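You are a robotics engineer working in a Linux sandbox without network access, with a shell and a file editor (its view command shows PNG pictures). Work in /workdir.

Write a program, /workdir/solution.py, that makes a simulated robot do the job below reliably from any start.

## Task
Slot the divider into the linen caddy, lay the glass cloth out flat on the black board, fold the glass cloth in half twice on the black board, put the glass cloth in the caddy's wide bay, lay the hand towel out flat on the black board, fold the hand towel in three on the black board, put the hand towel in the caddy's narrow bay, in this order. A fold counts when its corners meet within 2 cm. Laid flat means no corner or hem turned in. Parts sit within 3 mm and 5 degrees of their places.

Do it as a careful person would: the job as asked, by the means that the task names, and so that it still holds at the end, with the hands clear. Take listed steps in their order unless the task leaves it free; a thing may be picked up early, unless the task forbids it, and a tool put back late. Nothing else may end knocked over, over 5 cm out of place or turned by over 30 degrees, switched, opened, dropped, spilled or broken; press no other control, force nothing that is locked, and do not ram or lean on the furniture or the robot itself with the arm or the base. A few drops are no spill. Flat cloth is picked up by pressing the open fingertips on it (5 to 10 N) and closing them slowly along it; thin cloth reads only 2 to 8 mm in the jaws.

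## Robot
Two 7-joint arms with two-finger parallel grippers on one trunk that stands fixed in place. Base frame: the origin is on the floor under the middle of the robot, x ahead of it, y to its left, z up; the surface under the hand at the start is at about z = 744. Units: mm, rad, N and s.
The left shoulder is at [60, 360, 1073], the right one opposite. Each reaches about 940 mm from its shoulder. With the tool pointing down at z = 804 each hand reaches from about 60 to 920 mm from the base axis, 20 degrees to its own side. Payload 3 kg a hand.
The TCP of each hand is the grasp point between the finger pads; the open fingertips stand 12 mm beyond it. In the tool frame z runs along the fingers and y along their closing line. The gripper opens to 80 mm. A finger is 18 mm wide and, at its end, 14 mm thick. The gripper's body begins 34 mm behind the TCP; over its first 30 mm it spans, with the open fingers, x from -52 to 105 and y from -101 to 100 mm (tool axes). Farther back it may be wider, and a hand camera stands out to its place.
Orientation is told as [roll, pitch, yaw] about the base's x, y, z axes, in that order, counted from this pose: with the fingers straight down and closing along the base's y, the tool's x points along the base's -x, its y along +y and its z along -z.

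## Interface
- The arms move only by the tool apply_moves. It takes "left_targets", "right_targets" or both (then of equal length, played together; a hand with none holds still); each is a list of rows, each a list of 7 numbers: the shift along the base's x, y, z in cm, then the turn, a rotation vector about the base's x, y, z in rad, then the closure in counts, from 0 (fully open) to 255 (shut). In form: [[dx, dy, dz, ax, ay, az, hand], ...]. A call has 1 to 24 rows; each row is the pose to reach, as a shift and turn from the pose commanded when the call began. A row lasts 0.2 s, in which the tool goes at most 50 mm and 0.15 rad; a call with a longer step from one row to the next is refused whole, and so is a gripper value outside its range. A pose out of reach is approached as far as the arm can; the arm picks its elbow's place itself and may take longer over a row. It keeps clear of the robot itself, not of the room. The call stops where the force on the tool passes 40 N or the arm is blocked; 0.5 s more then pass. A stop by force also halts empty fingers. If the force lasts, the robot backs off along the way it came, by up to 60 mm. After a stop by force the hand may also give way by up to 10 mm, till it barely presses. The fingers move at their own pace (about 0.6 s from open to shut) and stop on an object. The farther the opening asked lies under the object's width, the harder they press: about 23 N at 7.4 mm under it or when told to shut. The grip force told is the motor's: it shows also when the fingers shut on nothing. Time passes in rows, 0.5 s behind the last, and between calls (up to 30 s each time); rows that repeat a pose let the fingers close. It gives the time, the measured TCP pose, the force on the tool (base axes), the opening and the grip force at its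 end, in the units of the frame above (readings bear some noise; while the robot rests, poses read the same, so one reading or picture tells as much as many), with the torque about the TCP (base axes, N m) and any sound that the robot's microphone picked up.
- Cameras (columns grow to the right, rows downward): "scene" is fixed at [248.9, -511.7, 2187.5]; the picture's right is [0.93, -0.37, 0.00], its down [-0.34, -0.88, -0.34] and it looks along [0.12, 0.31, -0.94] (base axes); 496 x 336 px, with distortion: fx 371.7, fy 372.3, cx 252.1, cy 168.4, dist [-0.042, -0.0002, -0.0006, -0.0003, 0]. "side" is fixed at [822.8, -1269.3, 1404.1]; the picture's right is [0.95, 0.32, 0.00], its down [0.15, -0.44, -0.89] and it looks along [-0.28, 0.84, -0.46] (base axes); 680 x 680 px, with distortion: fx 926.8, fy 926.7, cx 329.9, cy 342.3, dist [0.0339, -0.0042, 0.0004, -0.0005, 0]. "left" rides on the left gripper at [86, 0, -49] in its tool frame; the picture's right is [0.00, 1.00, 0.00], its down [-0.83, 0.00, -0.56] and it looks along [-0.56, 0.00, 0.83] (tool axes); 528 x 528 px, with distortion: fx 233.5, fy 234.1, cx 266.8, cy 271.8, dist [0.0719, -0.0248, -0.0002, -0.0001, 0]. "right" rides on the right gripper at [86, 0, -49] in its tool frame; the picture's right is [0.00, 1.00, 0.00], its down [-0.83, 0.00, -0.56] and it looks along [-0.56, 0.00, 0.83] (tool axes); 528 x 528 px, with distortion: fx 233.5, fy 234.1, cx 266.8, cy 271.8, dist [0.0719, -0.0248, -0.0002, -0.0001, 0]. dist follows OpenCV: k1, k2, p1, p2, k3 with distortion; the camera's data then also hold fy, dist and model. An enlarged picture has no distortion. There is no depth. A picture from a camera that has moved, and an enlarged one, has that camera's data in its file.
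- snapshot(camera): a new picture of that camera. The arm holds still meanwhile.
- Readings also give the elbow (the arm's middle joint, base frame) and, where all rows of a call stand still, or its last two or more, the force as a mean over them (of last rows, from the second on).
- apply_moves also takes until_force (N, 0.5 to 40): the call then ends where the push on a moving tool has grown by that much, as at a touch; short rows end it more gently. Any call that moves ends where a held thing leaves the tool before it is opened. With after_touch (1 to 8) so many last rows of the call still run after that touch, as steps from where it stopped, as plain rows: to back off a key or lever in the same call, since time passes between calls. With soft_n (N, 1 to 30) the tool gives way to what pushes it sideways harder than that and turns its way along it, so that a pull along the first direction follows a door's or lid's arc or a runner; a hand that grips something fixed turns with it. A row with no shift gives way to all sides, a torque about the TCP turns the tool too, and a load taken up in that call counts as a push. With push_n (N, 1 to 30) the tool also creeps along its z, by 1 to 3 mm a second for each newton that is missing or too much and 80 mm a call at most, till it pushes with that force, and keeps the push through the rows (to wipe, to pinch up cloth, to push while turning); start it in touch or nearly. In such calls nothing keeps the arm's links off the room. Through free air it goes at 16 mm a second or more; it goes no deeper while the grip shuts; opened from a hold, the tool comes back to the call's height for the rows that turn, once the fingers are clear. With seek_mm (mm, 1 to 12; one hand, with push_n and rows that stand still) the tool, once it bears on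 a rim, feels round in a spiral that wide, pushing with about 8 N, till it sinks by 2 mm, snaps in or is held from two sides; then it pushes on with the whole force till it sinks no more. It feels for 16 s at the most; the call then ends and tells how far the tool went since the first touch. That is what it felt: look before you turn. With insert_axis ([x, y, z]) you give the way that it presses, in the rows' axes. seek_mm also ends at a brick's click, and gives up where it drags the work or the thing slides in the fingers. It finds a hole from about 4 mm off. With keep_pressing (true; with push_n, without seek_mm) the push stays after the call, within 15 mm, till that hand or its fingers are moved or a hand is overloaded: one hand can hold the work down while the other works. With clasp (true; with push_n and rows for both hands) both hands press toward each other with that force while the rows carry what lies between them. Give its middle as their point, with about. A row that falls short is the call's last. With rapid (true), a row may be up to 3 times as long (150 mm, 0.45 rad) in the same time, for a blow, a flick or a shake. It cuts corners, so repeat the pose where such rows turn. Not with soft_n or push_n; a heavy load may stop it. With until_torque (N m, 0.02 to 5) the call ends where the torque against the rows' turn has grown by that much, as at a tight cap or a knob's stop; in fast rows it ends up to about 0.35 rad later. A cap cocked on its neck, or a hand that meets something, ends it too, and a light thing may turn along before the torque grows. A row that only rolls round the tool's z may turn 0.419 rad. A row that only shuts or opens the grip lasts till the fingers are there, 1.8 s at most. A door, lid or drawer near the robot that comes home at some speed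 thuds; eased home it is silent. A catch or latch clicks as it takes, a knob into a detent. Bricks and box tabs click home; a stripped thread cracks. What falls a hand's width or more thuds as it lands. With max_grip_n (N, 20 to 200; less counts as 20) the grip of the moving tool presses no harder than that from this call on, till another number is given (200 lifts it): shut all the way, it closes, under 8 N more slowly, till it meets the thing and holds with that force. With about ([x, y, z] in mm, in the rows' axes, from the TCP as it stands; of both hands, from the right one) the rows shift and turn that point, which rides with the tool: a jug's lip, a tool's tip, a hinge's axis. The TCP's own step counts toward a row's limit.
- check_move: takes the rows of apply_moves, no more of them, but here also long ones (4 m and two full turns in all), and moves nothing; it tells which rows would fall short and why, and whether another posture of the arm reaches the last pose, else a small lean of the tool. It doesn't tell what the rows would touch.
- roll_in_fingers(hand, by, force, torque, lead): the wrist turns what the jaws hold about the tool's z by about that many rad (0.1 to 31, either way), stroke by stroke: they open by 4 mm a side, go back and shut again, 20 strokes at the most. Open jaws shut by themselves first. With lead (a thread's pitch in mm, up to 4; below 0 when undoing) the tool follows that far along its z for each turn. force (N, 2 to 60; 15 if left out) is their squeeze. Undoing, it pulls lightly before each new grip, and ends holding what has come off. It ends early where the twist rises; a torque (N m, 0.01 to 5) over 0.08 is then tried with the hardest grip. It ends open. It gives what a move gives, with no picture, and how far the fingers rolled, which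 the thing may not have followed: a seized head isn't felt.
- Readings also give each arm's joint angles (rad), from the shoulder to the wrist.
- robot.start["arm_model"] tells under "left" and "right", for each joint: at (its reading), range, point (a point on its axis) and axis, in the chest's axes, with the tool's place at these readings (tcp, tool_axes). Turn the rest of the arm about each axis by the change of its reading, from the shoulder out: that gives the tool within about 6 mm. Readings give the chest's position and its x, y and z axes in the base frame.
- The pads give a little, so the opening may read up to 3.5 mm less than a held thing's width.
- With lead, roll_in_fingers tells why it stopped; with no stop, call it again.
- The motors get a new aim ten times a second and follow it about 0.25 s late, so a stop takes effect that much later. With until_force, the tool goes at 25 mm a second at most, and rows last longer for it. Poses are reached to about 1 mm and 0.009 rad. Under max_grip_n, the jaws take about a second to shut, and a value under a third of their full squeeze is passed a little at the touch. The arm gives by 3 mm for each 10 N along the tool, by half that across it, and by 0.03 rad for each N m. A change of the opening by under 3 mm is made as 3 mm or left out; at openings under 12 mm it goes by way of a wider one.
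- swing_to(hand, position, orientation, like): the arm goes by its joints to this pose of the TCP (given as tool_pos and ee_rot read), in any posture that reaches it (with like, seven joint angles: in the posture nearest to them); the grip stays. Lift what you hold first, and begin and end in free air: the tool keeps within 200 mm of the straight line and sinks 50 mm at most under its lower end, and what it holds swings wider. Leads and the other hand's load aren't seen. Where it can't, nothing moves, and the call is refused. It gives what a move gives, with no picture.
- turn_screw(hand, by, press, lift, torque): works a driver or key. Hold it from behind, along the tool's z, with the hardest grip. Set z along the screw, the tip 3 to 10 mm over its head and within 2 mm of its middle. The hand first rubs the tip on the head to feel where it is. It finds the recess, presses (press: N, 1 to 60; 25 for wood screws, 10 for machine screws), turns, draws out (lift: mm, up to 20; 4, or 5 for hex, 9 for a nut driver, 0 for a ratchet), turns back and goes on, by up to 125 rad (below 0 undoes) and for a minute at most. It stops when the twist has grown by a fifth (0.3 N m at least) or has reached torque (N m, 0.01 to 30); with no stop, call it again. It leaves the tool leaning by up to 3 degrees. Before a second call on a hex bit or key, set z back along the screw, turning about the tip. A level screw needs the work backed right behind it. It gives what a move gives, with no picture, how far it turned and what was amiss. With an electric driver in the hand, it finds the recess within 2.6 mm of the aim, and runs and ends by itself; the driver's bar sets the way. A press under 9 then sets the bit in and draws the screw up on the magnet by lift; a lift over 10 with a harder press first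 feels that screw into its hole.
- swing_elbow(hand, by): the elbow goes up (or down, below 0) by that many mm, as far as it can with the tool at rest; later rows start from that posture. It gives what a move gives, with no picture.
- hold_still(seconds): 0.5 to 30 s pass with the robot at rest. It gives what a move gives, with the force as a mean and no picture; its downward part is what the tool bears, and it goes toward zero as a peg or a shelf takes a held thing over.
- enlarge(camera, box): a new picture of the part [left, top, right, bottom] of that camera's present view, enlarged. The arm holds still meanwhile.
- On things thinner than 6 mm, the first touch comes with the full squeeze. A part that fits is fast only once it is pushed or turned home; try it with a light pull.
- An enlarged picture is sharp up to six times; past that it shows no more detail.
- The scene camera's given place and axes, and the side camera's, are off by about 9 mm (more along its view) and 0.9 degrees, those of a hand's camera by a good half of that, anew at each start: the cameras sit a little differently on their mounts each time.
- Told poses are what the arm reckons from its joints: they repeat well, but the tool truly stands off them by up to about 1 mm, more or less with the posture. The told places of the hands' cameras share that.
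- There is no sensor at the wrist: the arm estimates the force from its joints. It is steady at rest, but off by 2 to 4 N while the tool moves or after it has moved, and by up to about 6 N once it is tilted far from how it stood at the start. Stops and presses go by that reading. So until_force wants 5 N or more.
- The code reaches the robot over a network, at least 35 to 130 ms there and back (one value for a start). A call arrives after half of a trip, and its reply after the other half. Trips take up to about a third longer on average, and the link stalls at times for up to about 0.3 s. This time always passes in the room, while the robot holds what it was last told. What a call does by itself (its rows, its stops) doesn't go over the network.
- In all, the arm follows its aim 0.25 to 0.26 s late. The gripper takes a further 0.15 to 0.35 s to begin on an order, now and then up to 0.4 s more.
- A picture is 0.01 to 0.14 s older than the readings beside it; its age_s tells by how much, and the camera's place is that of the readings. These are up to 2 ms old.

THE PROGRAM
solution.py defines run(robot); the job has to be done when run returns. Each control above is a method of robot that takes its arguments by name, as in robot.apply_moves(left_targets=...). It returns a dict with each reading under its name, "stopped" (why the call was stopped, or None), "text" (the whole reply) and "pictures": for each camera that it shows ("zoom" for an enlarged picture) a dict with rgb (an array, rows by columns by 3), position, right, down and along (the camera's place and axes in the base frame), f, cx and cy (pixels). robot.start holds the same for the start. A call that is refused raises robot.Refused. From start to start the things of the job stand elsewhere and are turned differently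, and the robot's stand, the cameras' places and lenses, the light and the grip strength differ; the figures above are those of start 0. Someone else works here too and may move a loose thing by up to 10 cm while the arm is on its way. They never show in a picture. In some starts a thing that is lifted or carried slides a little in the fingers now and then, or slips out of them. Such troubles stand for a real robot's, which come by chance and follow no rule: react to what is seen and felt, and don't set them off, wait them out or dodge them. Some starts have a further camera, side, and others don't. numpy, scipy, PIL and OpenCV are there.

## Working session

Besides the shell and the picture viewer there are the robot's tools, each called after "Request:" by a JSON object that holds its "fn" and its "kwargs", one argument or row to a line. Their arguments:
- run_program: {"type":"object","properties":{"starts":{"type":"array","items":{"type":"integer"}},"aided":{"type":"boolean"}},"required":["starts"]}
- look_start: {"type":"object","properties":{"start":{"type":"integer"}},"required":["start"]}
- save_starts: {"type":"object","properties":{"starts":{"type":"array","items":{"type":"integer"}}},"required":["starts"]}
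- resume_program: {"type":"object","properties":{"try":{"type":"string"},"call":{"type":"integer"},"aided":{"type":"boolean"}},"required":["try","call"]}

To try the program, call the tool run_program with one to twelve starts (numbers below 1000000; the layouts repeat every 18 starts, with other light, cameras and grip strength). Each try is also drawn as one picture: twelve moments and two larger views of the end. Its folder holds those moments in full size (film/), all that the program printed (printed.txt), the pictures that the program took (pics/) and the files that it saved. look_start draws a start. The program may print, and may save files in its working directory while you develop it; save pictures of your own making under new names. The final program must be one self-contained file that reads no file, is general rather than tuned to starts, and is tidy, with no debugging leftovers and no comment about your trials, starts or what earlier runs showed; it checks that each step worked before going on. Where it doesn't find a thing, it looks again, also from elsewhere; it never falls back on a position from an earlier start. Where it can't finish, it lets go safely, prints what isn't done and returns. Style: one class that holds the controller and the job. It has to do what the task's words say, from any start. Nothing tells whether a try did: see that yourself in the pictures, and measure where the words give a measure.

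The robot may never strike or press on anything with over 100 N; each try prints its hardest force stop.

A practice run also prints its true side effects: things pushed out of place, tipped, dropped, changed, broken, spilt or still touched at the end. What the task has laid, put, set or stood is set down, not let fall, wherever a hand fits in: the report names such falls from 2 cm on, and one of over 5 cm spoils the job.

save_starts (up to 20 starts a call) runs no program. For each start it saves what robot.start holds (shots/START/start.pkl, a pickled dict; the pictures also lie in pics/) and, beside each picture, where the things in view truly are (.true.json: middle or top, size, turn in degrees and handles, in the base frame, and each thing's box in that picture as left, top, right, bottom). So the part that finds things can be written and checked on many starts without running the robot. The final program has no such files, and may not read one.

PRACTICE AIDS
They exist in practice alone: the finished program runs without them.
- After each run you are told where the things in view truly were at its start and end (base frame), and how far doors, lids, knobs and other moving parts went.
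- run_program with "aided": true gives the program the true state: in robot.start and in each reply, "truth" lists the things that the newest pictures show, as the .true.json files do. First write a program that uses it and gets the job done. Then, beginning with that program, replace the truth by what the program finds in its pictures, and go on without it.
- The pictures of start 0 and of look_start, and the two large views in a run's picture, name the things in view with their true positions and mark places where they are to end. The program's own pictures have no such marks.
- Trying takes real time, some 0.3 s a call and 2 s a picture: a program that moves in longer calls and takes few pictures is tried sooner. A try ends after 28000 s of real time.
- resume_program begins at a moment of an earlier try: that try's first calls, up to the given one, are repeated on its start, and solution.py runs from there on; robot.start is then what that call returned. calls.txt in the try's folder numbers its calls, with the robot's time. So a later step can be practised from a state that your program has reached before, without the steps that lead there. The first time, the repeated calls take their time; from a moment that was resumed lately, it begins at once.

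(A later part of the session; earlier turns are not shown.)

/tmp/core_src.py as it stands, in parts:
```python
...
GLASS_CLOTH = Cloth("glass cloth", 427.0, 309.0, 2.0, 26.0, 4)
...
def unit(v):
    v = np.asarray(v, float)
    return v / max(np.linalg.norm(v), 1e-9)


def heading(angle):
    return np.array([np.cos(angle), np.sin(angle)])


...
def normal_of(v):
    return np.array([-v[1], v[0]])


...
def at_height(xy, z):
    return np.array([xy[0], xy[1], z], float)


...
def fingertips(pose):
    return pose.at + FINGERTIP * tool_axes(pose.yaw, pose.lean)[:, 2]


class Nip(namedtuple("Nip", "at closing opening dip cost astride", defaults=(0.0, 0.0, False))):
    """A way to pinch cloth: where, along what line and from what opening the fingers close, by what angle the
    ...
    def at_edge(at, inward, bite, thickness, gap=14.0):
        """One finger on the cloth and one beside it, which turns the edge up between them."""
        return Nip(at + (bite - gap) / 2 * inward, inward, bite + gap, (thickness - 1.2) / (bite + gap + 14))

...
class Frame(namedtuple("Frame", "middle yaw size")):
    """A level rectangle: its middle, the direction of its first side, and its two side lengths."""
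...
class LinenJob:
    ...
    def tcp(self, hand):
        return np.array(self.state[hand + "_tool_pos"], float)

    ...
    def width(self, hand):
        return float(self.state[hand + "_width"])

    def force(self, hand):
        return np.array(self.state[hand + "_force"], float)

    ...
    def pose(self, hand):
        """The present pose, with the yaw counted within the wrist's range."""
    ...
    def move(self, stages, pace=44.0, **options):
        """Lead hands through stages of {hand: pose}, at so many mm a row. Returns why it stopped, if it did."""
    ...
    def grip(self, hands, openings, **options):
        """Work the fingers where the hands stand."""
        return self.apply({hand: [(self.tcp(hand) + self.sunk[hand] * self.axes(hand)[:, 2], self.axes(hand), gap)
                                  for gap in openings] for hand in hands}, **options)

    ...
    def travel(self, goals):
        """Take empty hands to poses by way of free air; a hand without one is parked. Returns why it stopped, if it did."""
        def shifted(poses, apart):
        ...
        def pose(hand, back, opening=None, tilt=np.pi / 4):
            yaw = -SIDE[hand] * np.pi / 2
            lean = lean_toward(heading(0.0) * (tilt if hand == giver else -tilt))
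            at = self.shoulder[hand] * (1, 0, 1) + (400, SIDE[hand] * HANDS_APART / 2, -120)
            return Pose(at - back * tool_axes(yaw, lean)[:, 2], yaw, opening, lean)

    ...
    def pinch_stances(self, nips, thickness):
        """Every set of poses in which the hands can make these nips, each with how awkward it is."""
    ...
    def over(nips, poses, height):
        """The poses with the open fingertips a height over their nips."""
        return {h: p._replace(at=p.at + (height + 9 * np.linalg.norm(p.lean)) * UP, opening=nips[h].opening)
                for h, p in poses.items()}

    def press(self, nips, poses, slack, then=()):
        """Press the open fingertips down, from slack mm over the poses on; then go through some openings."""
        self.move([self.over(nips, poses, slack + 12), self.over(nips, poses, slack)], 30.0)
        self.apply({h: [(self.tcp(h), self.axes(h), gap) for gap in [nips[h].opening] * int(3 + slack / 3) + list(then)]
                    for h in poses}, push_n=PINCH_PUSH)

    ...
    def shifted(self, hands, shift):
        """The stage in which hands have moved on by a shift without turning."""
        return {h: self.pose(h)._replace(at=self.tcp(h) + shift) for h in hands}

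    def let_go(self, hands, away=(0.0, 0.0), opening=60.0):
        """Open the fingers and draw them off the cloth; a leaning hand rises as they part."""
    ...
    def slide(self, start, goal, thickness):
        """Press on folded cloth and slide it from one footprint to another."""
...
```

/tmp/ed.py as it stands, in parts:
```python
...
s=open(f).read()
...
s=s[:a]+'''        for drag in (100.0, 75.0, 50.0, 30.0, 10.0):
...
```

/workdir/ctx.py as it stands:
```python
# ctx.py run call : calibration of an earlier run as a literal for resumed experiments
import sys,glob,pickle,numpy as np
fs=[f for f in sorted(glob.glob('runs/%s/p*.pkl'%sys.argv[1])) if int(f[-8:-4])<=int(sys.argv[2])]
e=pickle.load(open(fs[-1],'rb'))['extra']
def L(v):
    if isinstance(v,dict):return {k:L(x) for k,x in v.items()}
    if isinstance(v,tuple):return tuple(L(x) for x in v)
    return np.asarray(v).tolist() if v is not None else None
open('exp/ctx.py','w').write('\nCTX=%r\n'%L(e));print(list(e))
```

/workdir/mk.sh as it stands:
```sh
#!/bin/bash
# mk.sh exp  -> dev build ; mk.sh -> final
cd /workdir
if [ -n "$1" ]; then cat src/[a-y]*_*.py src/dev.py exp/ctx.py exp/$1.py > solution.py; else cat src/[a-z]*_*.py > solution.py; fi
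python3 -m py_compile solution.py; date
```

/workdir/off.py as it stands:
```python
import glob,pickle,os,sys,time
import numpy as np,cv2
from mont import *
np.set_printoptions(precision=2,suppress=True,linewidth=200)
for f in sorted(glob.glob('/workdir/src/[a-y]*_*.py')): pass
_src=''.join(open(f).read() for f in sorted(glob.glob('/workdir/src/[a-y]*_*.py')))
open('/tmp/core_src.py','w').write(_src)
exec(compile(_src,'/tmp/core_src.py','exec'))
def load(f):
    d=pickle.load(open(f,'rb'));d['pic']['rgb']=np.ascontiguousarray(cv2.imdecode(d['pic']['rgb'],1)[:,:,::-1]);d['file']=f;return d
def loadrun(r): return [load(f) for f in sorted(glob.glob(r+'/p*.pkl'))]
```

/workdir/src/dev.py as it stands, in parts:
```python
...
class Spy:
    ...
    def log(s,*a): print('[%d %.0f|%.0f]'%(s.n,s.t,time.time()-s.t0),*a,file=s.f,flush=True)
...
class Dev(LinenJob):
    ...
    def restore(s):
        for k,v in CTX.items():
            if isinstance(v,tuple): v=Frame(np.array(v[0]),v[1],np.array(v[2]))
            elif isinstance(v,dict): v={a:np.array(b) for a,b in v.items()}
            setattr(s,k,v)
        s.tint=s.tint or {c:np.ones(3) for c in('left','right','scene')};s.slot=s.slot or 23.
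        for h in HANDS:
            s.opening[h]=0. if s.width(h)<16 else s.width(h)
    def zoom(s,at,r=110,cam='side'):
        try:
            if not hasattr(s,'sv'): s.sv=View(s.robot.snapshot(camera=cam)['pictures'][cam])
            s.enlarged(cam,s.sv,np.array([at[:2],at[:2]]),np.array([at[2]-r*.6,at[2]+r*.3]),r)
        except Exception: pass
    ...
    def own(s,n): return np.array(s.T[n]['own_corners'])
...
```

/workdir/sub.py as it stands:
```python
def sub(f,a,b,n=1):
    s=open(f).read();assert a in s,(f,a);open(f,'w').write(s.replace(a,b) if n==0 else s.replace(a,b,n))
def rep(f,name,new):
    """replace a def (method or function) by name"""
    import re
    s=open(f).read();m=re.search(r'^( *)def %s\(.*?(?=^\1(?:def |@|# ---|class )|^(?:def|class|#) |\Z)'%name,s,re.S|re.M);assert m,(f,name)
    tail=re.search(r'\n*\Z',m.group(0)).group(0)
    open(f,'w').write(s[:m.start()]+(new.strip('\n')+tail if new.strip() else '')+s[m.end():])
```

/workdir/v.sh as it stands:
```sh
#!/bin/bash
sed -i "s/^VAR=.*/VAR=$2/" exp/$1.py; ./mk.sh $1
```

```bash
cd /workdir && diff src_b47/a_head.py src/a_head.py; diff src_b47/b2_cloth.py src/b2_cloth.py; diff src_b47/b1_view.py src/b1_view.py; sed -n 1,115p src/b1_view.py; cat l.sh lg.sh pv.py pk.py
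```

```text
48a49
> CREASE_INSET = 25.0                     # and the line of a fold so far from its ends
50c51
< HEM_FOOT = 14.0                         # how far that strip stands out under the fingertips
---
> HEM_FOOT = 16.0                         # how far that strip stands out under the fingertips
53d53
< PINCH_DRAW = 10.0                       # closing draws the cloth so far toward the pinch
69c69,70
< # A planned hang: how awkward it is, the tips, their nips and poses, the stages up and down, and the place.
---
> # A planned hang: how awkward it is, the tips that are taken (none for a fold), the nips and their poses,
> # the stages up and down, and the place.
72,75d72
< # A planned fold: how awkward it is, the corners that move, their nips and poses, the stage that lifts them,
< # the arch that follows, where the corners that stay are expected, and the footprint and layers that result.
< Fold = namedtuple("Fold", "cost near nips poses lift arch far after layers")
< 
79,82d75
< 
< # The way of two hands over a fold: where the fingertips end, the direction, the height, the yaws, and by
< # how much the hands lean on the way so as to see ahead.
< Arch = namedtuple("Arch", "goals way rise yaws peek")
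28,54d27
< def hem_seen(view, cloth, board, expected, outward, lines, reach=90.0):
<     """How far beyond a point the cloth's outermost edge lies, on those of some lines beside it that show one."""
<     ticks = np.arange(-reach, reach + 1)
<     grid = expected[:2] + ticks[:, None, None] * outward + lines
<     colours = cv2.blur(view.colours(grid, expected[2]), (3, 2))
<     seen = view.shows(grid, expected[2]) & (board.outside(grid) < 18)
<     shade = cloth_shade(colours, cloth)
<     inner, outer = np.minimum(shade[2:-6], shade[:-8]), np.maximum(shade[6:-2], shade[8:])
<     edges = (inner > np.maximum(outer + 0.17, 0)) & seen[:-8] & seen[8:] & ~is_green(colours[:-8])
<     return [ticks[np.flatnonzero(line)[-1] + 2] for line in edges.T if line.any()]
< 
< 
< def corner_seen(view, cloth, board, expected, ways):
<     """How far a corner of the cloth lies from a point, in the two directions that lead out of the cloth; nan if unseen."""
<     def edge(outward, along, lines):
<         found = hem_seen(view, cloth, board, expected, outward, np.outer(lines, along))
<         return np.median(found) if len(found) > 5 else np.nan
< 
<     ahead = edge(*ways, np.arange(-50.0, 0.0))
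<     return np.array([ahead, np.nan if np.isnan(ahead) else edge(*ways[::-1], ahead + np.arange(-20.0, -4.0))])
< 
< 
< def has_moved(shifts):
<     """Whether the shifts of a hem's two corners, as corner_seen gives them, are more than errors of sight."""
<     return bool(np.any(np.abs(shifts[:, 0]) > 14) or not np.any(np.abs(shifts) < 10, axis=0).all())
< 
< 
81c54,55
<     def __init__(self, view, points, whole):
---
>     def __init__(self, view, pixels, z, whole):
>         points = view.on_level(pixels, z)
86c60
<         self.view, self.area, self.whole = view, abs(area), whole
---
>         self.view, self.z, self.area, self.whole = view, z, abs(area), whole
106c80
<         outline = Outline(view, view.on_level(pixels, BOARD_Z + 0.85 * loft(cloth, layers)), whole)
---
>         outline = Outline(view, pixels, BOARD_Z + 0.85 * loft(cloth, layers), whole)
107a82,89
> 
>     def edges_shown(self, view, cloth):
>         """For each point of the outline that is in another view, whether the cloth ends near it there too."""
>         along = np.roll(self.points, -8, axis=0) - np.roll(self.points, 8, axis=0)
>         grid = self.points[:, None] + np.array([[0.7], [-0.7]]) * normal_of(along.T).T[:, None]
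>         colours = cv2.blur(view.colours(grid, self.z), (1, 9))
>         inner, outer = cloth_shade(colours, cloth).T
>         return ((inner > outer + 0.17) & ~is_green(colours[:, 0]))[view.shows(grid, self.z).all(axis=1)]

class Frame(namedtuple("Frame", "middle yaw size")):
    """A level rectangle: its middle, the direction of its first side, and its two side lengths."""

    @property
    def axes(self):
        return np.array([heading(self.yaw), normal_of(heading(self.yaw))])

    def world(self, local):
        return self.middle + np.asarray(local, float) @ self.axes

    def local(self, xy):
        return (np.asarray(xy, float)[..., :2] - self.middle) @ self.axes.T

    def corners(self):
        return self.world(np.array([[-1, -1], [1, -1], [1, 1], [-1, 1]]) * self.size / 2)

    def outside(self, xy):
        """How far points lie outside the rectangle; below 0 inside."""
        return np.max(np.abs(self.local(xy)) - self.size / 2, axis=-1)

    def facing(self, yaw):
        """The same rectangle with the first side nearest to a direction."""
        quarters = round(wrap(yaw - self.yaw) / (np.pi / 2))
        return Frame(self.middle, wrap(self.yaw + quarters * np.pi / 2), self.size[::-1] if quarters % 2 else self.size)

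    @staticmethod
    def through(corners):
        """The rectangle that comes nearest to four corners, given in the order of its own."""
        first, second = np.array([[-1, 1, 1, -1], [-1, -1, 1, 1]]) @ corners / 2
        return Frame(corners.mean(axis=0), angle_of(first - normal_of(second)), np.linalg.norm([first, second], axis=1))

    @staticmethod
    def around(points, yaw=0.0):
        middle, size, degrees = cv2.minAreaRect(np.asarray(points, np.float32))
        return Frame(np.array(middle), np.radians(degrees), np.array(size)).facing(yaw)


class View:
    """A picture with its camera.

    mount corrects a hand camera's told place (shift and turn, in its own axes); gain scales the colours.
    """

    def __init__(self, picture, mount=None, gain=1.0):
        self.picture, self.gain = picture, gain
        self.last_row = np.inf if mount is None else FINGER_ROW
        self.eye = np.array(picture["position"], float)
        self.axes = np.array([picture["right"], picture["down"], picture["along"]], float).T
        if mount is not None:
            self.eye = self.eye + self.axes @ mount[:3]
            self.axes = self.axes @ turn(mount[3:])
        self.focal = np.array([picture["f"], picture.get("fy") or picture["f"]], float)
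        self.centre = np.array([picture["cx"], picture["cy"]], float)
        self.lens = np.zeros(5) if picture.get("dist") is None else np.array(picture["dist"], float)

    @property
    def rgb(self):
        return (self.picture["rgb"] * self.gain).astype(np.float32)

    @property
    def size(self):
        return np.array(self.picture["rgb"].shape[1::-1])

    def distort(self, ideal):
        k1, k2, p1, p2, k3 = self.lens
        x, y = ideal[..., 0], ideal[..., 1]
        r2 = np.minimum(x * x + y * y, 3.0)
        gain = 1 + r2 * (k1 + r2 * (k2 + r2 * k3))
        return np.stack([x * gain + 2 * p1 * x * y + p2 * (r2 + 2 * x * x),
                         y * gain + p1 * (r2 + 2 * y * y) + 2 * p2 * x * y], -1)

    def ideal(self, xy, z):
        xy = np.asarray(xy, float)
        seen = (xy - self.eye[:2]) @ self.axes[:2] + (np.asarray(z, float) - self.eye[2])[..., None] * self.axes[2]
        return seen[..., :2] / np.maximum(seen[..., 2:], 1.0)

    def pixels(self, xy, z):
        return self.distort(self.ideal(xy, z)) * self.focal + self.centre

    def shows(self, xy, z):
        """Whether points are in the picture, clear of the hand's own fingers."""
        ideal = self.ideal(xy, z)
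        pixels = self.distort(ideal) * self.focal + self.centre
        inside = np.all((pixels >= 1) & (pixels <= self.size - 2), axis=-1)
        return inside & (ideal[..., 1] < self.last_row)

    def on_level(self, pixels, z):
        """Where the rays of pixels meet a height."""
        bent = (np.asarray(pixels, float) - self.centre) / self.focal
        ideal = bent
        for _ in range(6):
            ideal = ideal + bent - self.distort(ideal)
        rays = ideal @ self.axes[:, :2].T + self.axes[:, 2]
        return self.eye[:2] + rays[..., :2] * ((z - self.eye[2]) / rays[..., 2])[..., None]

    def colours(self, xy, z):
        """The colours at a grid of points."""
        pixels = self.pixels(xy, z).astype(np.float32)
        return cv2.remap(self.rgb, pixels, None, cv2.INTER_LINEAR, borderMode=cv2.BORDER_REPLICATE)


class Plan:
    """A picture redrawn to scale as it falls on a level plane; rows run along x, columns along y."""

    def __init__(self, view, middle, reach, z, step):
        self.step, self.origin = step, np.asarray(middle[:2], float) - reach
        ticks = np.arange(0, 2 * reach, step)
        self.xy = self.origin + np.stack(np.meshgrid(ticks, ticks, indexing="ij"), -1)
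        self.seen = view.shows(self.xy, z)
        self.rgb = view.colours(self.xy, z)


def greenness(rgb):
    return (rgb[..., 1] - np.maximum(rgb[..., 0], 0.5 * (rgb[..., 0] + rgb[..., 2]))) / (rgb[..., 1] + 8)
#!/bin/bash
cat runs/$1/log.txt | sed -E 's/np.float64//g; s/array//g; s/([0-9]\.[0-9]{2})[0-9]+/\1/g; s/[()]//g; s/ +/ /g; s/, /,/g' | tr -d "'" | grep -vE "${2:-first fold}" | cut -c1-${3:-220}
#!/bin/bash
# lg.sh run pattern width
for d in $(ls -d /workdir/runs/$1 | sort -V); do echo "== $(basename $d)"; grep -E -e "$2" $d/log.txt | sed 's/array//g; s/np.float64//g; s/Frame//g; s/  */ /g; s/\(\.[0-9][0-9]\)[0-9]*/\1/g; s/(\[/[/g; s/\])/]/g' | cut -c1-${3:-160}; done
from off import *
import os
if os.path.exists("view/a.png"): os.remove("view/a.png")
# pv.py cols size cam(s) run [lo hi]: raw pictures
ims=[];lab=[]
S=int(sys.argv[2]);lo,hi=(int(sys.argv[5]),int(sys.argv[6])) if len(sys.argv)>5 else (0,9999)
for run in sorted(glob.glob('runs/'+sys.argv[4])):
    for f in sorted(glob.glob(run+'/p*.pkl')):
        if not lo<=int(f[-8:-4])<=hi:continue
        p=load(f)
        if p['cam'] not in sys.argv[3]:continue
        im=p['pic']['rgb'];im=np.clip(im*(110/im.mean()),0,255).astype(np.uint8)
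        ims.append(cv2.resize(im,None,fx=S/max(im.shape),fy=S/max(im.shape),interpolation=cv2.INTER_AREA));lab.append(run.split('start')[-1]+':'+f[-8:-4].lstrip('0'))
save('view/a.png',montage(ims,int(sys.argv[1]),1,lab));print(len(ims))
from off import *
import os
if os.path.exists("view/a.png"): os.remove("view/a.png")
# pk.py cols size run:n,n,n run:n ...
ims=[];lab=[];S=int(sys.argv[2])
for a in sys.argv[3:]:
    r,ns=a.split(':')
    for n in ns.split(','):
        fs=[f for f in sorted(glob.glob(glob.glob('runs/'+r+('' if 'start' in r else '_*'))[0]+'/p*.pkl')) if int(f[-8:-4])<=int(n)]
        im=load(fs[-1])['pic']['rgb'];im=(255*(im/255.)**.75).astype(np.uint8)
        ims.append(cv2.resize(im,None,fx=S/max(im.shape),fy=S/max(im.shape),interpolation=cv2.INTER_AREA));lab.append(r.replace('_start','/')+':'+n)
save('view/a.png',montage(ims,int(sys.argv[1]),1,lab))
```

```bash
cd /workdir && grep -h "^T glass" runs/063_start27/texts.txt | head -1; sed -n 1,8p runs/063_start27/log.txt | cut -c1-260; cat runs/047_start27/calls.txt | tail -32 | cut -c1-110; cat exp/ctx.py | cut -c1-700
```

```text
T glass cloth [[559.0, -471.0, 749.0], [318.0, -289.0, 754.0], [308.0, -283.0, 746.0], [559.0, -472.0, 747.0]]
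[6 297|9] REL cost 0.7611098400690354
[7 301|14] REL before r+161/ 27 r-141/ 26 r-153/ 27 r+162/ 28 w [(70.0, 0.1), (69.6, 0.0)]
[9 308|44] REL   both r+140/ 24 r-112/ 27 r-130/ 26 r+141/ 26 w [(7.7, 31.9), (8.0, 41.4)]
[10 309|49] REL   lift r+131/ 29 r-114/ 21 r-132/ 21 r+132/ 31 w [(6.3, 24.9), (7.0, 35.6)]
[11 311|70] REL   hang r+141/ 20 r+115/ 16 r+150/ 14 r+146/ 19 w [(3.8, 14.2), (7.3, 36.4)]
[11 311|70] DBG taut {'fold': True} [[330, -388, 762], [288, -386, 792], [303, -383, 754], [321, -388, 757]] 0.06
[14 315|105] laid Frame(middle=array([ 529.6, -277.7]), yaw=np.float64(0.048676978605266395), size=array([158.3, 211.9])) [(3.8, np.float64(0.07831283794721723)), (7.3, np.float64(0.07831283794721723))]
[14 315|105] DBG laid {} [[469, -384, 746], [470, -375, 759], [445, -376, 747], [455, -382, 745]] 0.22
174 284.5 s apply_moves
175 285.7 s apply_moves
176 287.3 s apply_moves
177 289.1 s apply_moves
178 290.3 s apply_moves
179 292.4 s apply_moves
180 292.5 s snapshot
181 294.3 s apply_moves
182 294.4 s snapshot
183 294.7 s enlarge
184 298.7 s apply_moves
185 301.6 s apply_moves
186 308.2 s apply_moves
187 309.0 s apply_moves
188 311.4 s apply_moves
189 311.4 s snapshot
190 311.6 s snapshot
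191 311.7 s enlarge
192 313.3 s apply_moves
193 313.4 s snapshot
194 313.5 s enlarge
195 315.4 s apply_moves
196 315.5 s snapshot
197 315.6 s enlarge
198 316.4 s apply_moves
199 317.6 s apply_moves
200 318.4 s apply_moves
201 319.6 s apply_moves
202 322.8 s apply_moves
203 322.8 s snapshot
204 323.2 s enlarge
205 327.4 s swing_to

CTX={'mount': {'left': [-1.0899488608972399, -1.406806289820506, -10.22159132897724, -0.0053249455178791365, -0.004249056506341671, 0.004880083293538185], 'right': [-3.4131003464680427, 0.17051996950179638, -8.179134870032724, -0.0012264587184856336, 0.015652767835466024, 0.004135526162980752]}, 'tint': {'left': [0.9284534454345703, 1.0336929559707642, 1.0465342998504639], 'right': [0.9464501738548279, 1.0297741889953613, 1.0284534692764282], 'scene': [0.9695452451705933, 1.0222548246383667, 1.0097349882125854]}, 'table': ([641.4916682446831, -378.63268889308296], -0.0013230213947336101, [682.1115112304688, 1370.7606201171875]), 'board': ([574.5100102235721, -322.8009351186922], -0.001323021
```

```bash
cd /workdir && cp -r src src_b63 && cat > exp/e25.py <<'EOF'
VAR=0
class Exp(Dev):
    def main(s):
        global PINCH_PUSH
        s.restore();c=GLASS_CLOTH;h='right'
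        dip,bite,gap,inset,PINCH_PUSH=[(.047,32,14,18,7),(.075,32,14,18,7),(.11,32,14,18,7),(.075,32,6,18,7),(.075,38,8,14,9),(.11,28,8,14,9),(.16,32,8,14,9)][VAR%100]
        for pair,oth in(((1,2),(0,3)),((0,3),(1,2))):
            s.robot.snapshot(camera='scene');own=s.own(c.name)[:,:2]
            at=own[list(pair)].mean(0);way=unit(own[list(oth)].mean(0)-at);ac=normal_of(way);ac=ac*np.sign(ac[1])
            out=at+way*min((own[k]-at)@way for k in pair);inn=at+way*max((own[k]-at)@way for k in pair)
            b=bite+np.linalg.norm(inn-out)/2
            nips={h:Nip.at_edge(out+inset*ac,way,b,4.,gap)._replace(dip=dip)}
            poses=min(s.pinch_stances(nips,4.),key=lambda o:o[0]+heading(o[1][h].yaw)@ac)[1]
            s.travel(s.over(nips,poses,40));s.press(nips,poses,4.,[0.,0.]);w0=s.width(h);z0=fingertips(s.pose(h))[2]
            s.move([s.shifted([h],at_height(8*way,30))]);s.zoom(s.tcp(h)-[0,0,20],45);s.robot.snapshot(camera='scene');P=fingertips(s.pose(h))
            s.log('REL',dip,bite,gap,'w',w0,s.width(h),s.state[h+'_finger_force'],'z',round(z0,1),[np.round([(p-P)[:2]@way,(p-P)[:2]@ac,(p-P)[2]]).astype(int).tolist() for p in s.own(c.name)[list(pair)]])
            if pair[0]:
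                s.move([{h:s.pose(h)._replace(at=poses[h].at+at_height(-8*way,6))}]);s.let_go([h])
EOF
./v.sh e25 0
```

```text
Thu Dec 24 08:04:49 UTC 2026
```

Request:
{"fn": "resume_program", "kwargs": {
  "try": "047_start27",
  "call": 183,
  "aided": true
}}

```text
start 27: the program ran to its end; ended at 316 s after 18 calls; force stops 0; side effects: linen glass cloth is still touched; picture: runs/064_start27/film.png
truly, at the start (base frame, mm): divider middle [741.0, -730.0, 766.0], turned 18.0 degrees; glass cloth middle [471.0, 39.0, 774.0], its own corners [[492.0, 18.0, 741.0], [493.0, -76.0, 757.0], [534.0, 0.0, 755.0], [405.0, 177.0, 741.0]], 16% lying open; black board top [575.0, -322.0, 744.0], turned -90.0 degrees; caddy's wide bay top [480.0, -836.0, 746.0], turned -90.0 degrees; hand towel middle [689.0, 56.0, 761.0], its own corners [[715.0, 52.0, 743.0], [744.0, -43.0, 765.0], [772.0, 33.0, 761.0], [710.0, 181.0, 746.0]], 31% lying open; caddy's narrow bay top [480.0, -651.0, 746.0], turned -90.0 degrees; linen caddy middle [480.0, -755.0, 767.0], turned -90.0 degrees
truly, at the end (base frame, mm): divider middle [479.0, -733.0, 772.0], turned 90.0 degrees; glass cloth middle [496.0, -310.0, 748.0], its own corners [[531.0, -462.0, 778.0], [316.0, -302.0, 761.0], [309.0, -296.0, 745.0], [534.0, -457.0, 780.0]], 49% lying open; black board top [575.0, -322.0, 744.0], turned -90.0 degrees; caddy's wide bay top [478.0, -836.0, 746.0], turned -90.0 degrees; hand towel middle [689.0, 56.0, 761.0], its own corners [[715.0, 52.0, 743.0], [744.0, -43.0, 765.0], [772.0, 33.0, 761.0], [710.0, 181.0, 746.0]], 31% lying open; caddy's narrow bay top [478.0, -651.0, 746.0], turned -90.0 degrees; linen caddy middle [478.0, -755.0, 767.0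], turned -90.0 degrees
```

```bash
cd /workdir && ./v.sh e25 1
```

```text
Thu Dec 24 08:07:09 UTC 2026
```

Request:
{"fn": "resume_program", "kwargs": {
  "try": "047_start27",
  "call": 183,
  "aided": true
}}

```text
start 27: the program ran to its end; ended at 314 s after 18 calls; force stops 1, the hardest at 43 N; side effects: linen glass cloth is still touched; picture: runs/065_start27/film.png
truly, at the start (base frame, mm): divider middle [741.0, -730.0, 766.0], turned 18.0 degrees; glass cloth middle [471.0, 39.0, 774.0], its own corners [[492.0, 18.0, 741.0], [493.0, -76.0, 757.0], [534.0, 0.0, 755.0], [405.0, 177.0, 741.0]], 16% lying open; black board top [575.0, -322.0, 744.0], turned -90.0 degrees; caddy's wide bay top [480.0, -836.0, 746.0], turned -90.0 degrees; hand towel middle [689.0, 56.0, 761.0], its own corners [[715.0, 52.0, 743.0], [744.0, -43.0, 765.0], [772.0, 33.0, 761.0], [710.0, 181.0, 746.0]], 31% lying open; caddy's narrow bay top [480.0, -651.0, 746.0], turned -90.0 degrees; linen caddy middle [480.0, -755.0, 767.0], turned -90.0 degrees
truly, at the end (base frame, mm): divider middle [479.0, -733.0, 772.0], turned 90.0 degrees; glass cloth middle [484.0, -300.0, 748.0], its own corners [[518.0, -456.0, 775.0], [303.0, -294.0, 751.0], [296.0, -284.0, 745.0], [533.0, -472.0, 747.0]], 50% lying open; black board top [575.0, -322.0, 744.0], turned -90.0 degrees; caddy's wide bay top [478.0, -836.0, 746.0], turned -90.0 degrees; hand towel middle [689.0, 56.0, 761.0], its own corners [[715.0, 52.0, 743.0], [744.0, -43.0, 765.0], [772.0, 33.0, 761.0], [710.0, 181.0, 746.0]], 31% lying open; caddy's narrow bay top [478.0, -651.0, 746.0], turned -90.0 degrees; linen caddy middle [478.0, -755.0, 767.0], turned -90.0 degrees
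```

```bash
cd /workdir && ./v.sh e25 2
```

```text
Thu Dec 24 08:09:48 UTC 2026
```

Request:
{"fn": "resume_program", "kwargs": {
  "try": "047_start27",
  "call": 183,
  "aided": true
}}

```text
start 27: the program ran to its end; ended at 318 s after 20 calls; force stops 0; side effects: linen glass cloth is still touched; picture: runs/066_start27/film.png
truly, at the start (base frame, mm): divider middle [741.0, -730.0, 766.0], turned 18.0 degrees; glass cloth middle [471.0, 39.0, 774.0], its own corners [[492.0, 18.0, 741.0], [493.0, -76.0, 757.0], [534.0, 0.0, 755.0], [405.0, 177.0, 741.0]], 16% lying open; black board top [575.0, -322.0, 744.0], turned -90.0 degrees; caddy's wide bay top [480.0, -836.0, 746.0], turned -90.0 degrees; hand towel middle [689.0, 56.0, 761.0], its own corners [[715.0, 52.0, 743.0], [744.0, -43.0, 765.0], [772.0, 33.0, 761.0], [710.0, 181.0, 746.0]], 31% lying open; caddy's narrow bay top [480.0, -651.0, 746.0], turned -90.0 degrees; linen caddy middle [480.0, -755.0, 767.0], turned -90.0 degrees
truly, at the end (base frame, mm): divider middle [479.0, -733.0, 772.0], turned 90.0 degrees; glass cloth middle [492.0, -297.0, 747.0], its own corners [[535.0, -462.0, 781.0], [308.0, -287.0, 758.0], [304.0, -283.0, 746.0], [552.0, -475.0, 748.0]], 51% lying open; black board top [575.0, -322.0, 744.0], turned -90.0 degrees; caddy's wide bay top [478.0, -836.0, 746.0], turned -90.0 degrees; hand towel middle [689.0, 56.0, 761.0], its own corners [[715.0, 52.0, 743.0], [744.0, -43.0, 765.0], [772.0, 33.0, 761.0], [710.0, 181.0, 746.0]], 31% lying open; caddy's narrow bay top [478.0, -651.0, 746.0], turned -90.0 degrees; linen caddy middle [478.0, -755.0, 767.0], turned -90.0 degrees
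```

```bash
cd /workdir; ./lg.sh '06[4-6]*' 'REL|EXC|Error' 200; python3 pv.py 3 330 side '06[4-6]*' 8 99
```

```text
== 064_start27
[8 304|22] REL 0.04 32 14 w 1.8 1.8 40.3 z 749.7 [[0, -15, 9], [-27, -15, -35]]
[18 315|54] REL 0.04 32 14 w 3.1 3.1 41.8 z 746.3 [[-1, -20, 3], [0, -14, 5]]
== 065_start27
[8 304|28] REL 0.07 32 14 w 10.1 9.1 36.6 z 746.3 [[-4, -11, 23], [-5, -18, 9]]
[18 313|60] REL 0.07 32 14 w 2.1 2.1 42.2 z 746.7 [[-1, -16, 0], [-22, -19, -28]]
== 066_start27
[8 304|27] REL 0.11 32 14 w 1.8 1.8 40.1 z 752.5 [[-1, -16, 8], [-26, -17, -35]]
[20 317|63] REL 0.11 32 14 w 1.8 1.8 42.3 z 752.2 [[0, -18, 1], [-21, -18, -32]]
3
```

```bash
cd /workdir && grep -A14 -E "^# (3|4|5) " runs/066_start27/texts.txt | grep -vE "^left|^T|joint|elbow|chest" | cut -c1-230 | head -50;  grep -A16 -E "^# (4) " runs/064_start27/texts.txt | grep -vE "^left|^T|joint|elbow|chest" | cut -c1-230; python3 pk.py 3 330 064:7 065:7 066:7 064:17 065:17 066:19
```

```text
# 3 apply_moves {'right_targets': (2, [0.1, 0.04, -3.62, 0.0, 0.0, -0.0, 90.0])} 
 time_s: 300.9
right_tool_pos: [327.8, -274.4, 765.0]
right_ee_rot: [-0.113, 0.0, 0.929]
right_force: [-1.2, -0.3, 1.1]
right_ft_torque: [0.11, -0.2, 0.15]
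right_width: 51.8
--
# 4 apply_moves {'push_n': 7, 'right_targets': (6, [0.0, 0.0, 0.0, 0.0, 0.0, 0.0, 255.0])} 
 time_s: 303.5
right_tool_pos: [328.2, -276.0, 764.4]
right_ee_rot: [-0.119, 0.0, 0.92]
right_force: [-0.2, -0.3, 8.4]
right_mean force: [-0.86, 0.06, 4.63]
--
# 5 apply_moves {'right_targets': (1, [0.62, -0.47, 3.21, -0.0, 0.0, 0.0, 255.0])} 
 time_s: 304.3
right_tool_pos: [334.1, -279.2, 792.9]
right_ee_rot: [-0.108, 0.0, 0.923]
right_force: [-1.5, 1.3, -2.6]
right_ft_torque: [-0.1, -0.12, 0.03]
right_width: 1.8
# 4 apply_moves {'push_n': 7, 'right_targets': (6, [0.0, 0.0, 0.0, 0.0, 0.0, 0.0, 255.0])} 
 time_s: 303.3
right_tool_pos: [328.2, -276.1, 761.7]
right_ee_rot: [-0.047, 0.005, 0.927]
right_force: [-1.6, 0.6, 8.0]
right_mean force: [-1.65, 0.43, 4.22]
right_ft_torque: [-0.09, -0.14, 0.09]
right_width: 1.8
```

View /workdir/view/a.png

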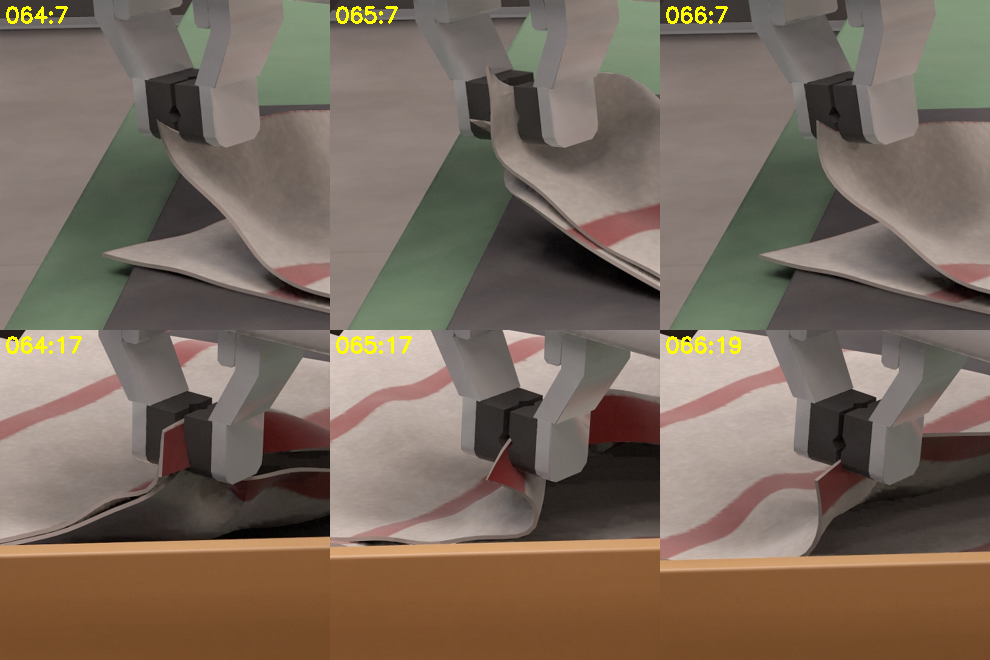

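```bash
cd /workdir && cat > exp/e26.py <<'EOF'
VAR=0
class Exp(Dev):
    def main(s):
        global PINCH_PUSH
        s.restore();c=GLASS_CLOTH;h='right'
        s.robot.snapshot(camera='scene');s.log('REL',s.own(c.name).tolist())
        for pair,oth,(dip,bite,gap,inset,PINCH_PUSH) in(((0,3),(1,2),(.06,32,10,18,7)),((1,2),(0,3),(.03,32,10,18,9))):
            s.robot.snapshot(camera='scene');own=s.own(c.name)[:,:2]
            at=own[list(pair)].mean(0);way=unit(own[list(oth)].mean(0)-at);ac=normal_of(way);ac=-ac*np.sign(ac[0])
            out=at+way*min((own[k]-at)@way for k in pair);inn=at+way*max((own[k]-at)@way for k in pair)
            b=bite+np.linalg.norm(inn-out)/2
            ac*=np.sign((np.array(s.T[c.name]['middle'])[:2]-at)@ac)
            nips={h:Nip.at_edge(out+inset*ac,way,b,4.,gap)._replace(dip=dip)}
            poses=min(s.pinch_stances(nips,4.),key=lambda o:o[0]+heading(o[1][h].yaw)@ac)[1]
            def rel(tag):
                s.robot.enlarge(camera=h,box=[264-110,375-70,264+110,375+110]);P=fingertips(s.pose(h))
                s.log('REL',tag,'w',s.width(h),s.state[h+'_finger_force'],'z',round(P[2],1),s.force(h)[2],[np.round([(p-P)[:2]@way,(p-P)[:2]@ac,p[2]-744]).astype(int).tolist() for p in s.own(c.name)[list(pair)]])
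            s.travel(s.over(nips,poses,40));s.press(nips,poses,4.);rel('down')
            for g in(32,26,20,13):
                s.grip([h],[g,g],push_n=PINCH_PUSH);rel(g)
            s.let_go([h])
EOF
./v.sh e26 0
```

```text
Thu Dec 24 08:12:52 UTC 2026
```

Request:
{"fn": "resume_program", "kwargs": {
  "try": "045_start27",
  "call": 170,
  "aided": true
}}

```text
start 27: the program ran to its end; ended at 281 s after 2 calls; force stops 0; side effects: none; picture: runs/067_start27/film.png
truly, at the start (base frame, mm): divider middle [741.0, -730.0, 766.0], turned 18.0 degrees; glass cloth middle [471.0, 39.0, 774.0], its own corners [[492.0, 18.0, 741.0], [493.0, -76.0, 757.0], [534.0, 0.0, 755.0], [405.0, 177.0, 741.0]], 16% lying open; black board top [575.0, -322.0, 744.0], turned -90.0 degrees; caddy's wide bay top [480.0, -836.0, 746.0], turned -90.0 degrees; hand towel middle [689.0, 56.0, 761.0], its own corners [[715.0, 52.0, 743.0], [744.0, -43.0, 765.0], [772.0, 33.0, 761.0], [710.0, 181.0, 746.0]], 31% lying open; caddy's narrow bay top [480.0, -651.0, 746.0], turned -90.0 degrees; linen caddy middle [480.0, -755.0, 767.0], turned -90.0 degrees
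truly, at the end (base frame, mm): divider middle [479.0, -733.0, 772.0], turned 90.0 degrees; glass cloth middle [475.0, -349.0, 746.0], its own corners [[421.0, -528.0, 749.0], [333.0, -237.0, 754.0], [328.0, -226.0, 746.0], [420.0, -529.0, 747.0]], 51% lying open; black board top [575.0, -322.0, 744.0], turned -90.0 degrees; caddy's wide bay top [478.0, -836.0, 746.0], turned -90.0 degrees; hand towel middle [689.0, 56.0, 761.0], its own corners [[715.0, 52.0, 743.0], [744.0, -43.0, 765.0], [772.0, 33.0, 761.0], [710.0, 181.0, 746.0]], 31% lying open; caddy's narrow bay top [478.0, -651.0, 746.0], turned -90.0 degrees
```

```bash
cd /workdir; ./lg.sh '067*' 'REL|EXC|Error' 200; python3 pv.py 5 300 right '067*'
```

```text
== 067_start27
[1 280|1] REL [[421.0, -528.0, 749.0], [333.0, -237.0, 754.0], [328.0, -226.0, 746.0], [420.0, -529.0, 747.0]]
[2 280|2] EXC Traceback (most recent call last):
KeyError: 'middle'Traceback (most recent call last):
  File "/workdir/pv.py", line 14, in <module>
    save('view/a.png',montage(ims,int(sys.argv[1]),1,lab));print(len(ims))
                      ~~~~~~~^^^^^^^^^^^^^^^^^^^^^^^^^^^^
  File "/workdir/mont.py", line 3, in montage
    h=max(i.shape[0] for i in ims);w=max(i.shape[1] for i in ims)
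ValueError: max() iterable argument is empty
```

View /workdir/view/a.png

```text
The path /workdir/view/a.png does not exist. Please provide a valid path.
```

```bash
cd /workdir && cat > /tmp/p.py <<'EOF'
from sub import *
sub('exp/e26.py',"ac*=np.sign((np.array(s.T[c.name]['middle'])[:2]-at)@ac)","ac*=np.sign(ac[1])")
sub('exp/e26.py',"s.log('REL',s.own(c.name).tolist())","""s.log('REL',s.own(c.name).tolist())
        if VAR==0:
            f=Frame(np.array([497.,-290]),0.,np.ones(2));s.slide(f,f._replace(middle=np.array([575.,-270])),2.);s.log('REL slid')""")
EOF
PYTHONPATH=. python3 /tmp/p.py && echo APPLIED; ./v.sh e26 0
```

```text
APPLIED
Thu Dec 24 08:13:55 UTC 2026
```

Request:
{"fn": "resume_program", "kwargs": {
  "try": "047_start27",
  "call": 183,
  "aided": true
}}

```text
start 27: the program ran to its end; ended at 336 s after 36 calls; force stops 0; side effects: none; picture: runs/068_start27/film.png
truly, at the start (base frame, mm): divider middle [741.0, -730.0, 766.0], turned 18.0 degrees; glass cloth middle [471.0, 39.0, 774.0], its own corners [[492.0, 18.0, 741.0], [493.0, -76.0, 757.0], [534.0, 0.0, 755.0], [405.0, 177.0, 741.0]], 16% lying open; black board top [575.0, -322.0, 744.0], turned -90.0 degrees; caddy's wide bay top [480.0, -836.0, 746.0], turned -90.0 degrees; hand towel middle [689.0, 56.0, 761.0], its own corners [[715.0, 52.0, 743.0], [744.0, -43.0, 765.0], [772.0, 33.0, 761.0], [710.0, 181.0, 746.0]], 31% lying open; caddy's narrow bay top [480.0, -651.0, 746.0], turned -90.0 degrees; linen caddy middle [480.0, -755.0, 767.0], turned -90.0 degrees
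truly, at the end (base frame, mm): divider middle [479.0, -733.0, 772.0], turned 90.0 degrees; glass cloth middle [573.0, -287.0, 746.0], its own corners [[631.0, -462.0, 747.0], [395.0, -287.0, 751.0], [390.0, -282.0, 746.0], [629.0, -458.0, 746.0]], 51% lying open; black board top [575.0, -322.0, 744.0], turned -90.0 degrees; caddy's wide bay top [478.0, -836.0, 746.0], turned -90.0 degrees; hand towel middle [689.0, 56.0, 761.0], its own corners [[715.0, 52.0, 743.0], [744.0, -43.0, 765.0], [772.0, 33.0, 761.0], [710.0, 181.0, 746.0]], 31% lying open; caddy's narrow bay top [478.0, -651.0, 746.0], turned -90.0 degrees
```

```bash
cd /workdir; ./lg.sh '068*' 'REL|EXC|Error' 200; python3 pv.py 5 300 right '068*'
```

```text
== 068_start27
[1 295|1] REL [[559.0, -471.0, 749.0], [318.0, -289.0, 754.0], [308.0, -283.0, 746.0], [559.0, -472.0, 747.0]]
[6 302|19] REL slid
[11 307|31] REL down w 42.3 0.0 z 746.0 8.2 [[-11, -16, 5], [-13, -18, 4]]
[13 313|51] REL 32 w 32.5 0.6 z 745.7 7.4 [[-12, -17, 5], [-15, -17, 2]]
[15 315|58] REL 26 w 25.5 0.0 z 745.8 6.7 [[-11, -16, 7], [-11, -15, 3]]
[17 317|66] REL 20 w 20.3 0.1 z 745.9 6.0 [[-9, -18, 10], [-10, -11, 6]]
[19 319|76] REL 13 w 3.1 27.7 z 746.3 4.7 [[-2, -22, 13], [-1, -14, 9]]
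[26 327|97] REL down w 48.6 0.1 z 745.9 3.8 [[-2, -17, 11], [-15, -19, 2]]
[28 328|106] REL 32 w 31.8 0.8 z 745.9 7.1 [[-11, -17, 12], [-17, -18, 3]]
[30 329|114] REL 26 w 26.2 1.6 z 745.9 7.4 [[-8, -15, 20], [-15, -16, 6]]
[32 331|127] REL 20 w 19.9 0.0 z 745.9 14.0 [[-7, -14, 23], [-12, -16, 6]]
[34 333|135] REL 13 w 12.9 5.2 z 746.1 8.7 [[-5, -12, 24], [-7, -18, 4]]
10
```

View /workdir/view/a.png

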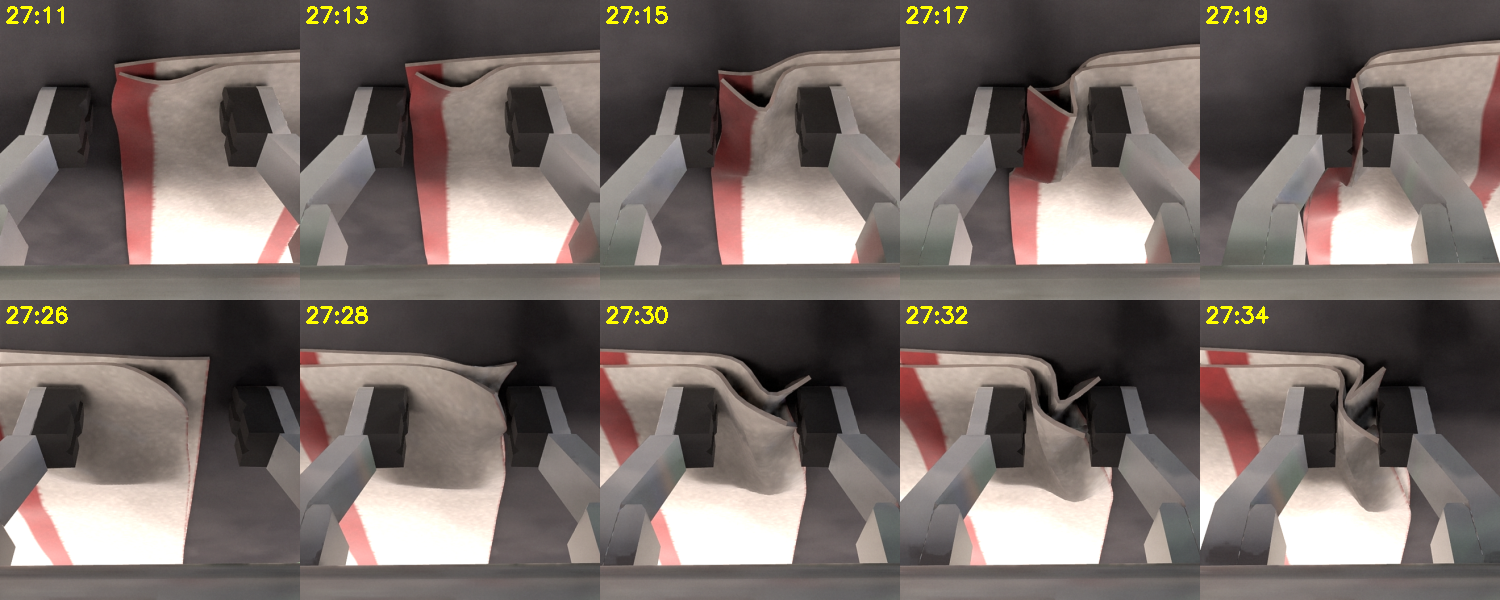

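```bash
cd /workdir && cat > exp/e26.py <<'EOF'
VAR=0
class Exp(Dev):
    def main(s):
        global PINCH_PUSH
        s.restore();c=GLASS_CLOTH;h='right'
        dip,bite,gap,PINCH_PUSH,rows=[(.03,32,10,8,[0,0]),(.03,32,10,8,[32,27,22,0,0]),(.03,26,10,8,[26,21,0,0]),(.0,32,10,8,[0,0])][VAR]
        for k,(pair,oth,inset) in enumerate((((0,3),(1,2),15),((1,2),(0,3),15),((0,3),(1,2),110),((1,2),(0,3),110),((0,3),(1,2),15),((1,2),(0,3),15))):
            s.robot.snapshot(camera='scene');own=s.own(c.name)[:,:2]
            at=own[list(pair)].mean(0);way=unit(own[list(oth)].mean(0)-at);ac=normal_of(way);ac*=np.sign(ac[1])
            out=at+way*min((own[k]-at)@way for k in pair);inn=at+way*max((own[k]-at)@way for k in pair)
            b=bite+np.linalg.norm(inn-out)/3
            nips={h:Nip.at_edge(out+inset*ac,way,b,4.,gap)._replace(dip=dip)}
            poses=min(s.pinch_stances(nips,4.),key=lambda o:o[0]+heading(o[1][h].yaw)@ac)[1]
            def rel(tag):
                s.robot.enlarge(camera=h,box=[264-110,375-70,264+110,375+110]);P=fingertips(s.pose(h))
                s.log('REL',tag,'w',s.width(h),s.state[h+'_finger_force'],'z',round(P[2],1),s.force(h)[2],[np.round([(p-P)[:2]@way,(p-P)[:2]@ac,p[2]-P[2]]).astype(int).tolist() for p in s.own(c.name)[list(pair)]])
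            s.travel(s.over(nips,poses,40));s.press(nips,poses,4.,rows);z=round(fingertips(s.pose(h))[2],1)
            s.move([s.shifted([h],at_height(8*way,14))]);rel((inset,z))
            if k<5:s.move([{h:s.pose(h)._replace(at=poses[h].at+at_height(6*way,3))}]);s.let_go([h])
EOF
./v.sh e26 0
```

```text
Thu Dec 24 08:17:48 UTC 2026
```

Request:
{"fn": "resume_program", "kwargs": {
  "try": "068_start27",
  "call": 189,
  "aided": true
}}

```text
start 27: the program ran to its end; ended at 361 s after 51 calls; force stops 0; side effects: linen glass cloth is still touched; picture: runs/069_start27/film.png
truly, at the start (base frame, mm): divider middle [741.0, -730.0, 766.0], turned 18.0 degrees; glass cloth middle [471.0, 39.0, 774.0], its own corners [[492.0, 18.0, 741.0], [493.0, -76.0, 757.0], [534.0, 0.0, 755.0], [405.0, 177.0, 741.0]], 16% lying open; black board top [575.0, -322.0, 744.0], turned -90.0 degrees; caddy's wide bay top [480.0, -836.0, 746.0], turned -90.0 degrees; hand towel middle [689.0, 56.0, 761.0], its own corners [[715.0, 52.0, 743.0], [744.0, -43.0, 765.0], [772.0, 33.0, 761.0], [710.0, 181.0, 746.0]], 31% lying open; caddy's narrow bay top [480.0, -651.0, 746.0], turned -90.0 degrees; linen caddy middle [480.0, -755.0, 767.0], turned -90.0 degrees
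truly, at the end (base frame, mm): divider middle [479.0, -733.0, 772.0], turned 90.0 degrees; glass cloth middle [563.0, -297.0, 748.0], its own corners [[599.0, -462.0, 747.0], [414.0, -285.0, 777.0], [410.0, -289.0, 767.0], [611.0, -473.0, 745.0]], 48% lying open; black board top [575.0, -322.0, 744.0], turned -90.0 degrees; caddy's wide bay top [478.0, -836.0, 746.0], turned -90.0 degrees; hand towel middle [689.0, 56.0, 761.0], its own corners [[715.0, 52.0, 743.0], [744.0, -43.0, 765.0], [772.0, 33.0, 761.0], [710.0, 181.0, 746.0]], 31% lying open; caddy's narrow bay top [478.0, -651.0, 746.0], turned -90.0 degrees
```

```bash
cd /workdir && sed -n 183,192p runs/068_start27/calls.txt; ./v.sh e26 1
```

```text
183 294.7 s enlarge
184 294.8 s snapshot
185 296.2 s apply_moves
186 298.2 s apply_moves
187 299.8 s apply_moves
188 301.3 s apply_moves
189 302.5 s apply_moves
190 302.6 s snapshot
191 305.0 s apply_moves
192 305.9 s apply_moves
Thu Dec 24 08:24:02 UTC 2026
```

Request:
{"fn": "resume_program", "kwargs": {
  "try": "068_start27",
  "call": 189,
  "aided": true
}}

```text
start 27: the program ran to its end; ended at 393 s after 51 calls; force stops 0; side effects: linen glass cloth is still touched; picture: runs/070_start27/film.png
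truly, at the start (base frame, mm): divider middle [741.0, -730.0, 766.0], turned 18.0 degrees; glass cloth middle [471.0, 39.0, 774.0], its own corners [[492.0, 18.0, 741.0], [493.0, -76.0, 757.0], [534.0, 0.0, 755.0], [405.0, 177.0, 741.0]], 16% lying open; black board top [575.0, -322.0, 744.0], turned -90.0 degrees; caddy's wide bay top [480.0, -836.0, 746.0], turned -90.0 degrees; hand towel middle [689.0, 56.0, 761.0], its own corners [[715.0, 52.0, 743.0], [744.0, -43.0, 765.0], [772.0, 33.0, 761.0], [710.0, 181.0, 746.0]], 31% lying open; caddy's narrow bay top [480.0, -651.0, 746.0], turned -90.0 degrees; linen caddy middle [480.0, -755.0, 767.0], turned -90.0 degrees
truly, at the end (base frame, mm): divider middle [479.0, -733.0, 772.0], turned 90.0 degrees; glass cloth middle [571.0, -300.0, 747.0], its own corners [[634.0, -474.0, 753.0], [414.0, -296.0, 784.0], [412.0, -299.0, 767.0], [630.0, -474.0, 752.0]], 50% lying open; black board top [575.0, -322.0, 744.0], turned -90.0 degrees; caddy's wide bay top [478.0, -836.0, 746.0], turned -90.0 degrees; hand towel middle [689.0, 56.0, 761.0], its own corners [[715.0, 52.0, 743.0], [744.0, -43.0, 765.0], [772.0, 33.0, 761.0], [710.0, 181.0, 746.0]], 31% lying open; caddy's narrow bay top [478.0, -651.0, 746.0], turned -90.0 degrees
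```

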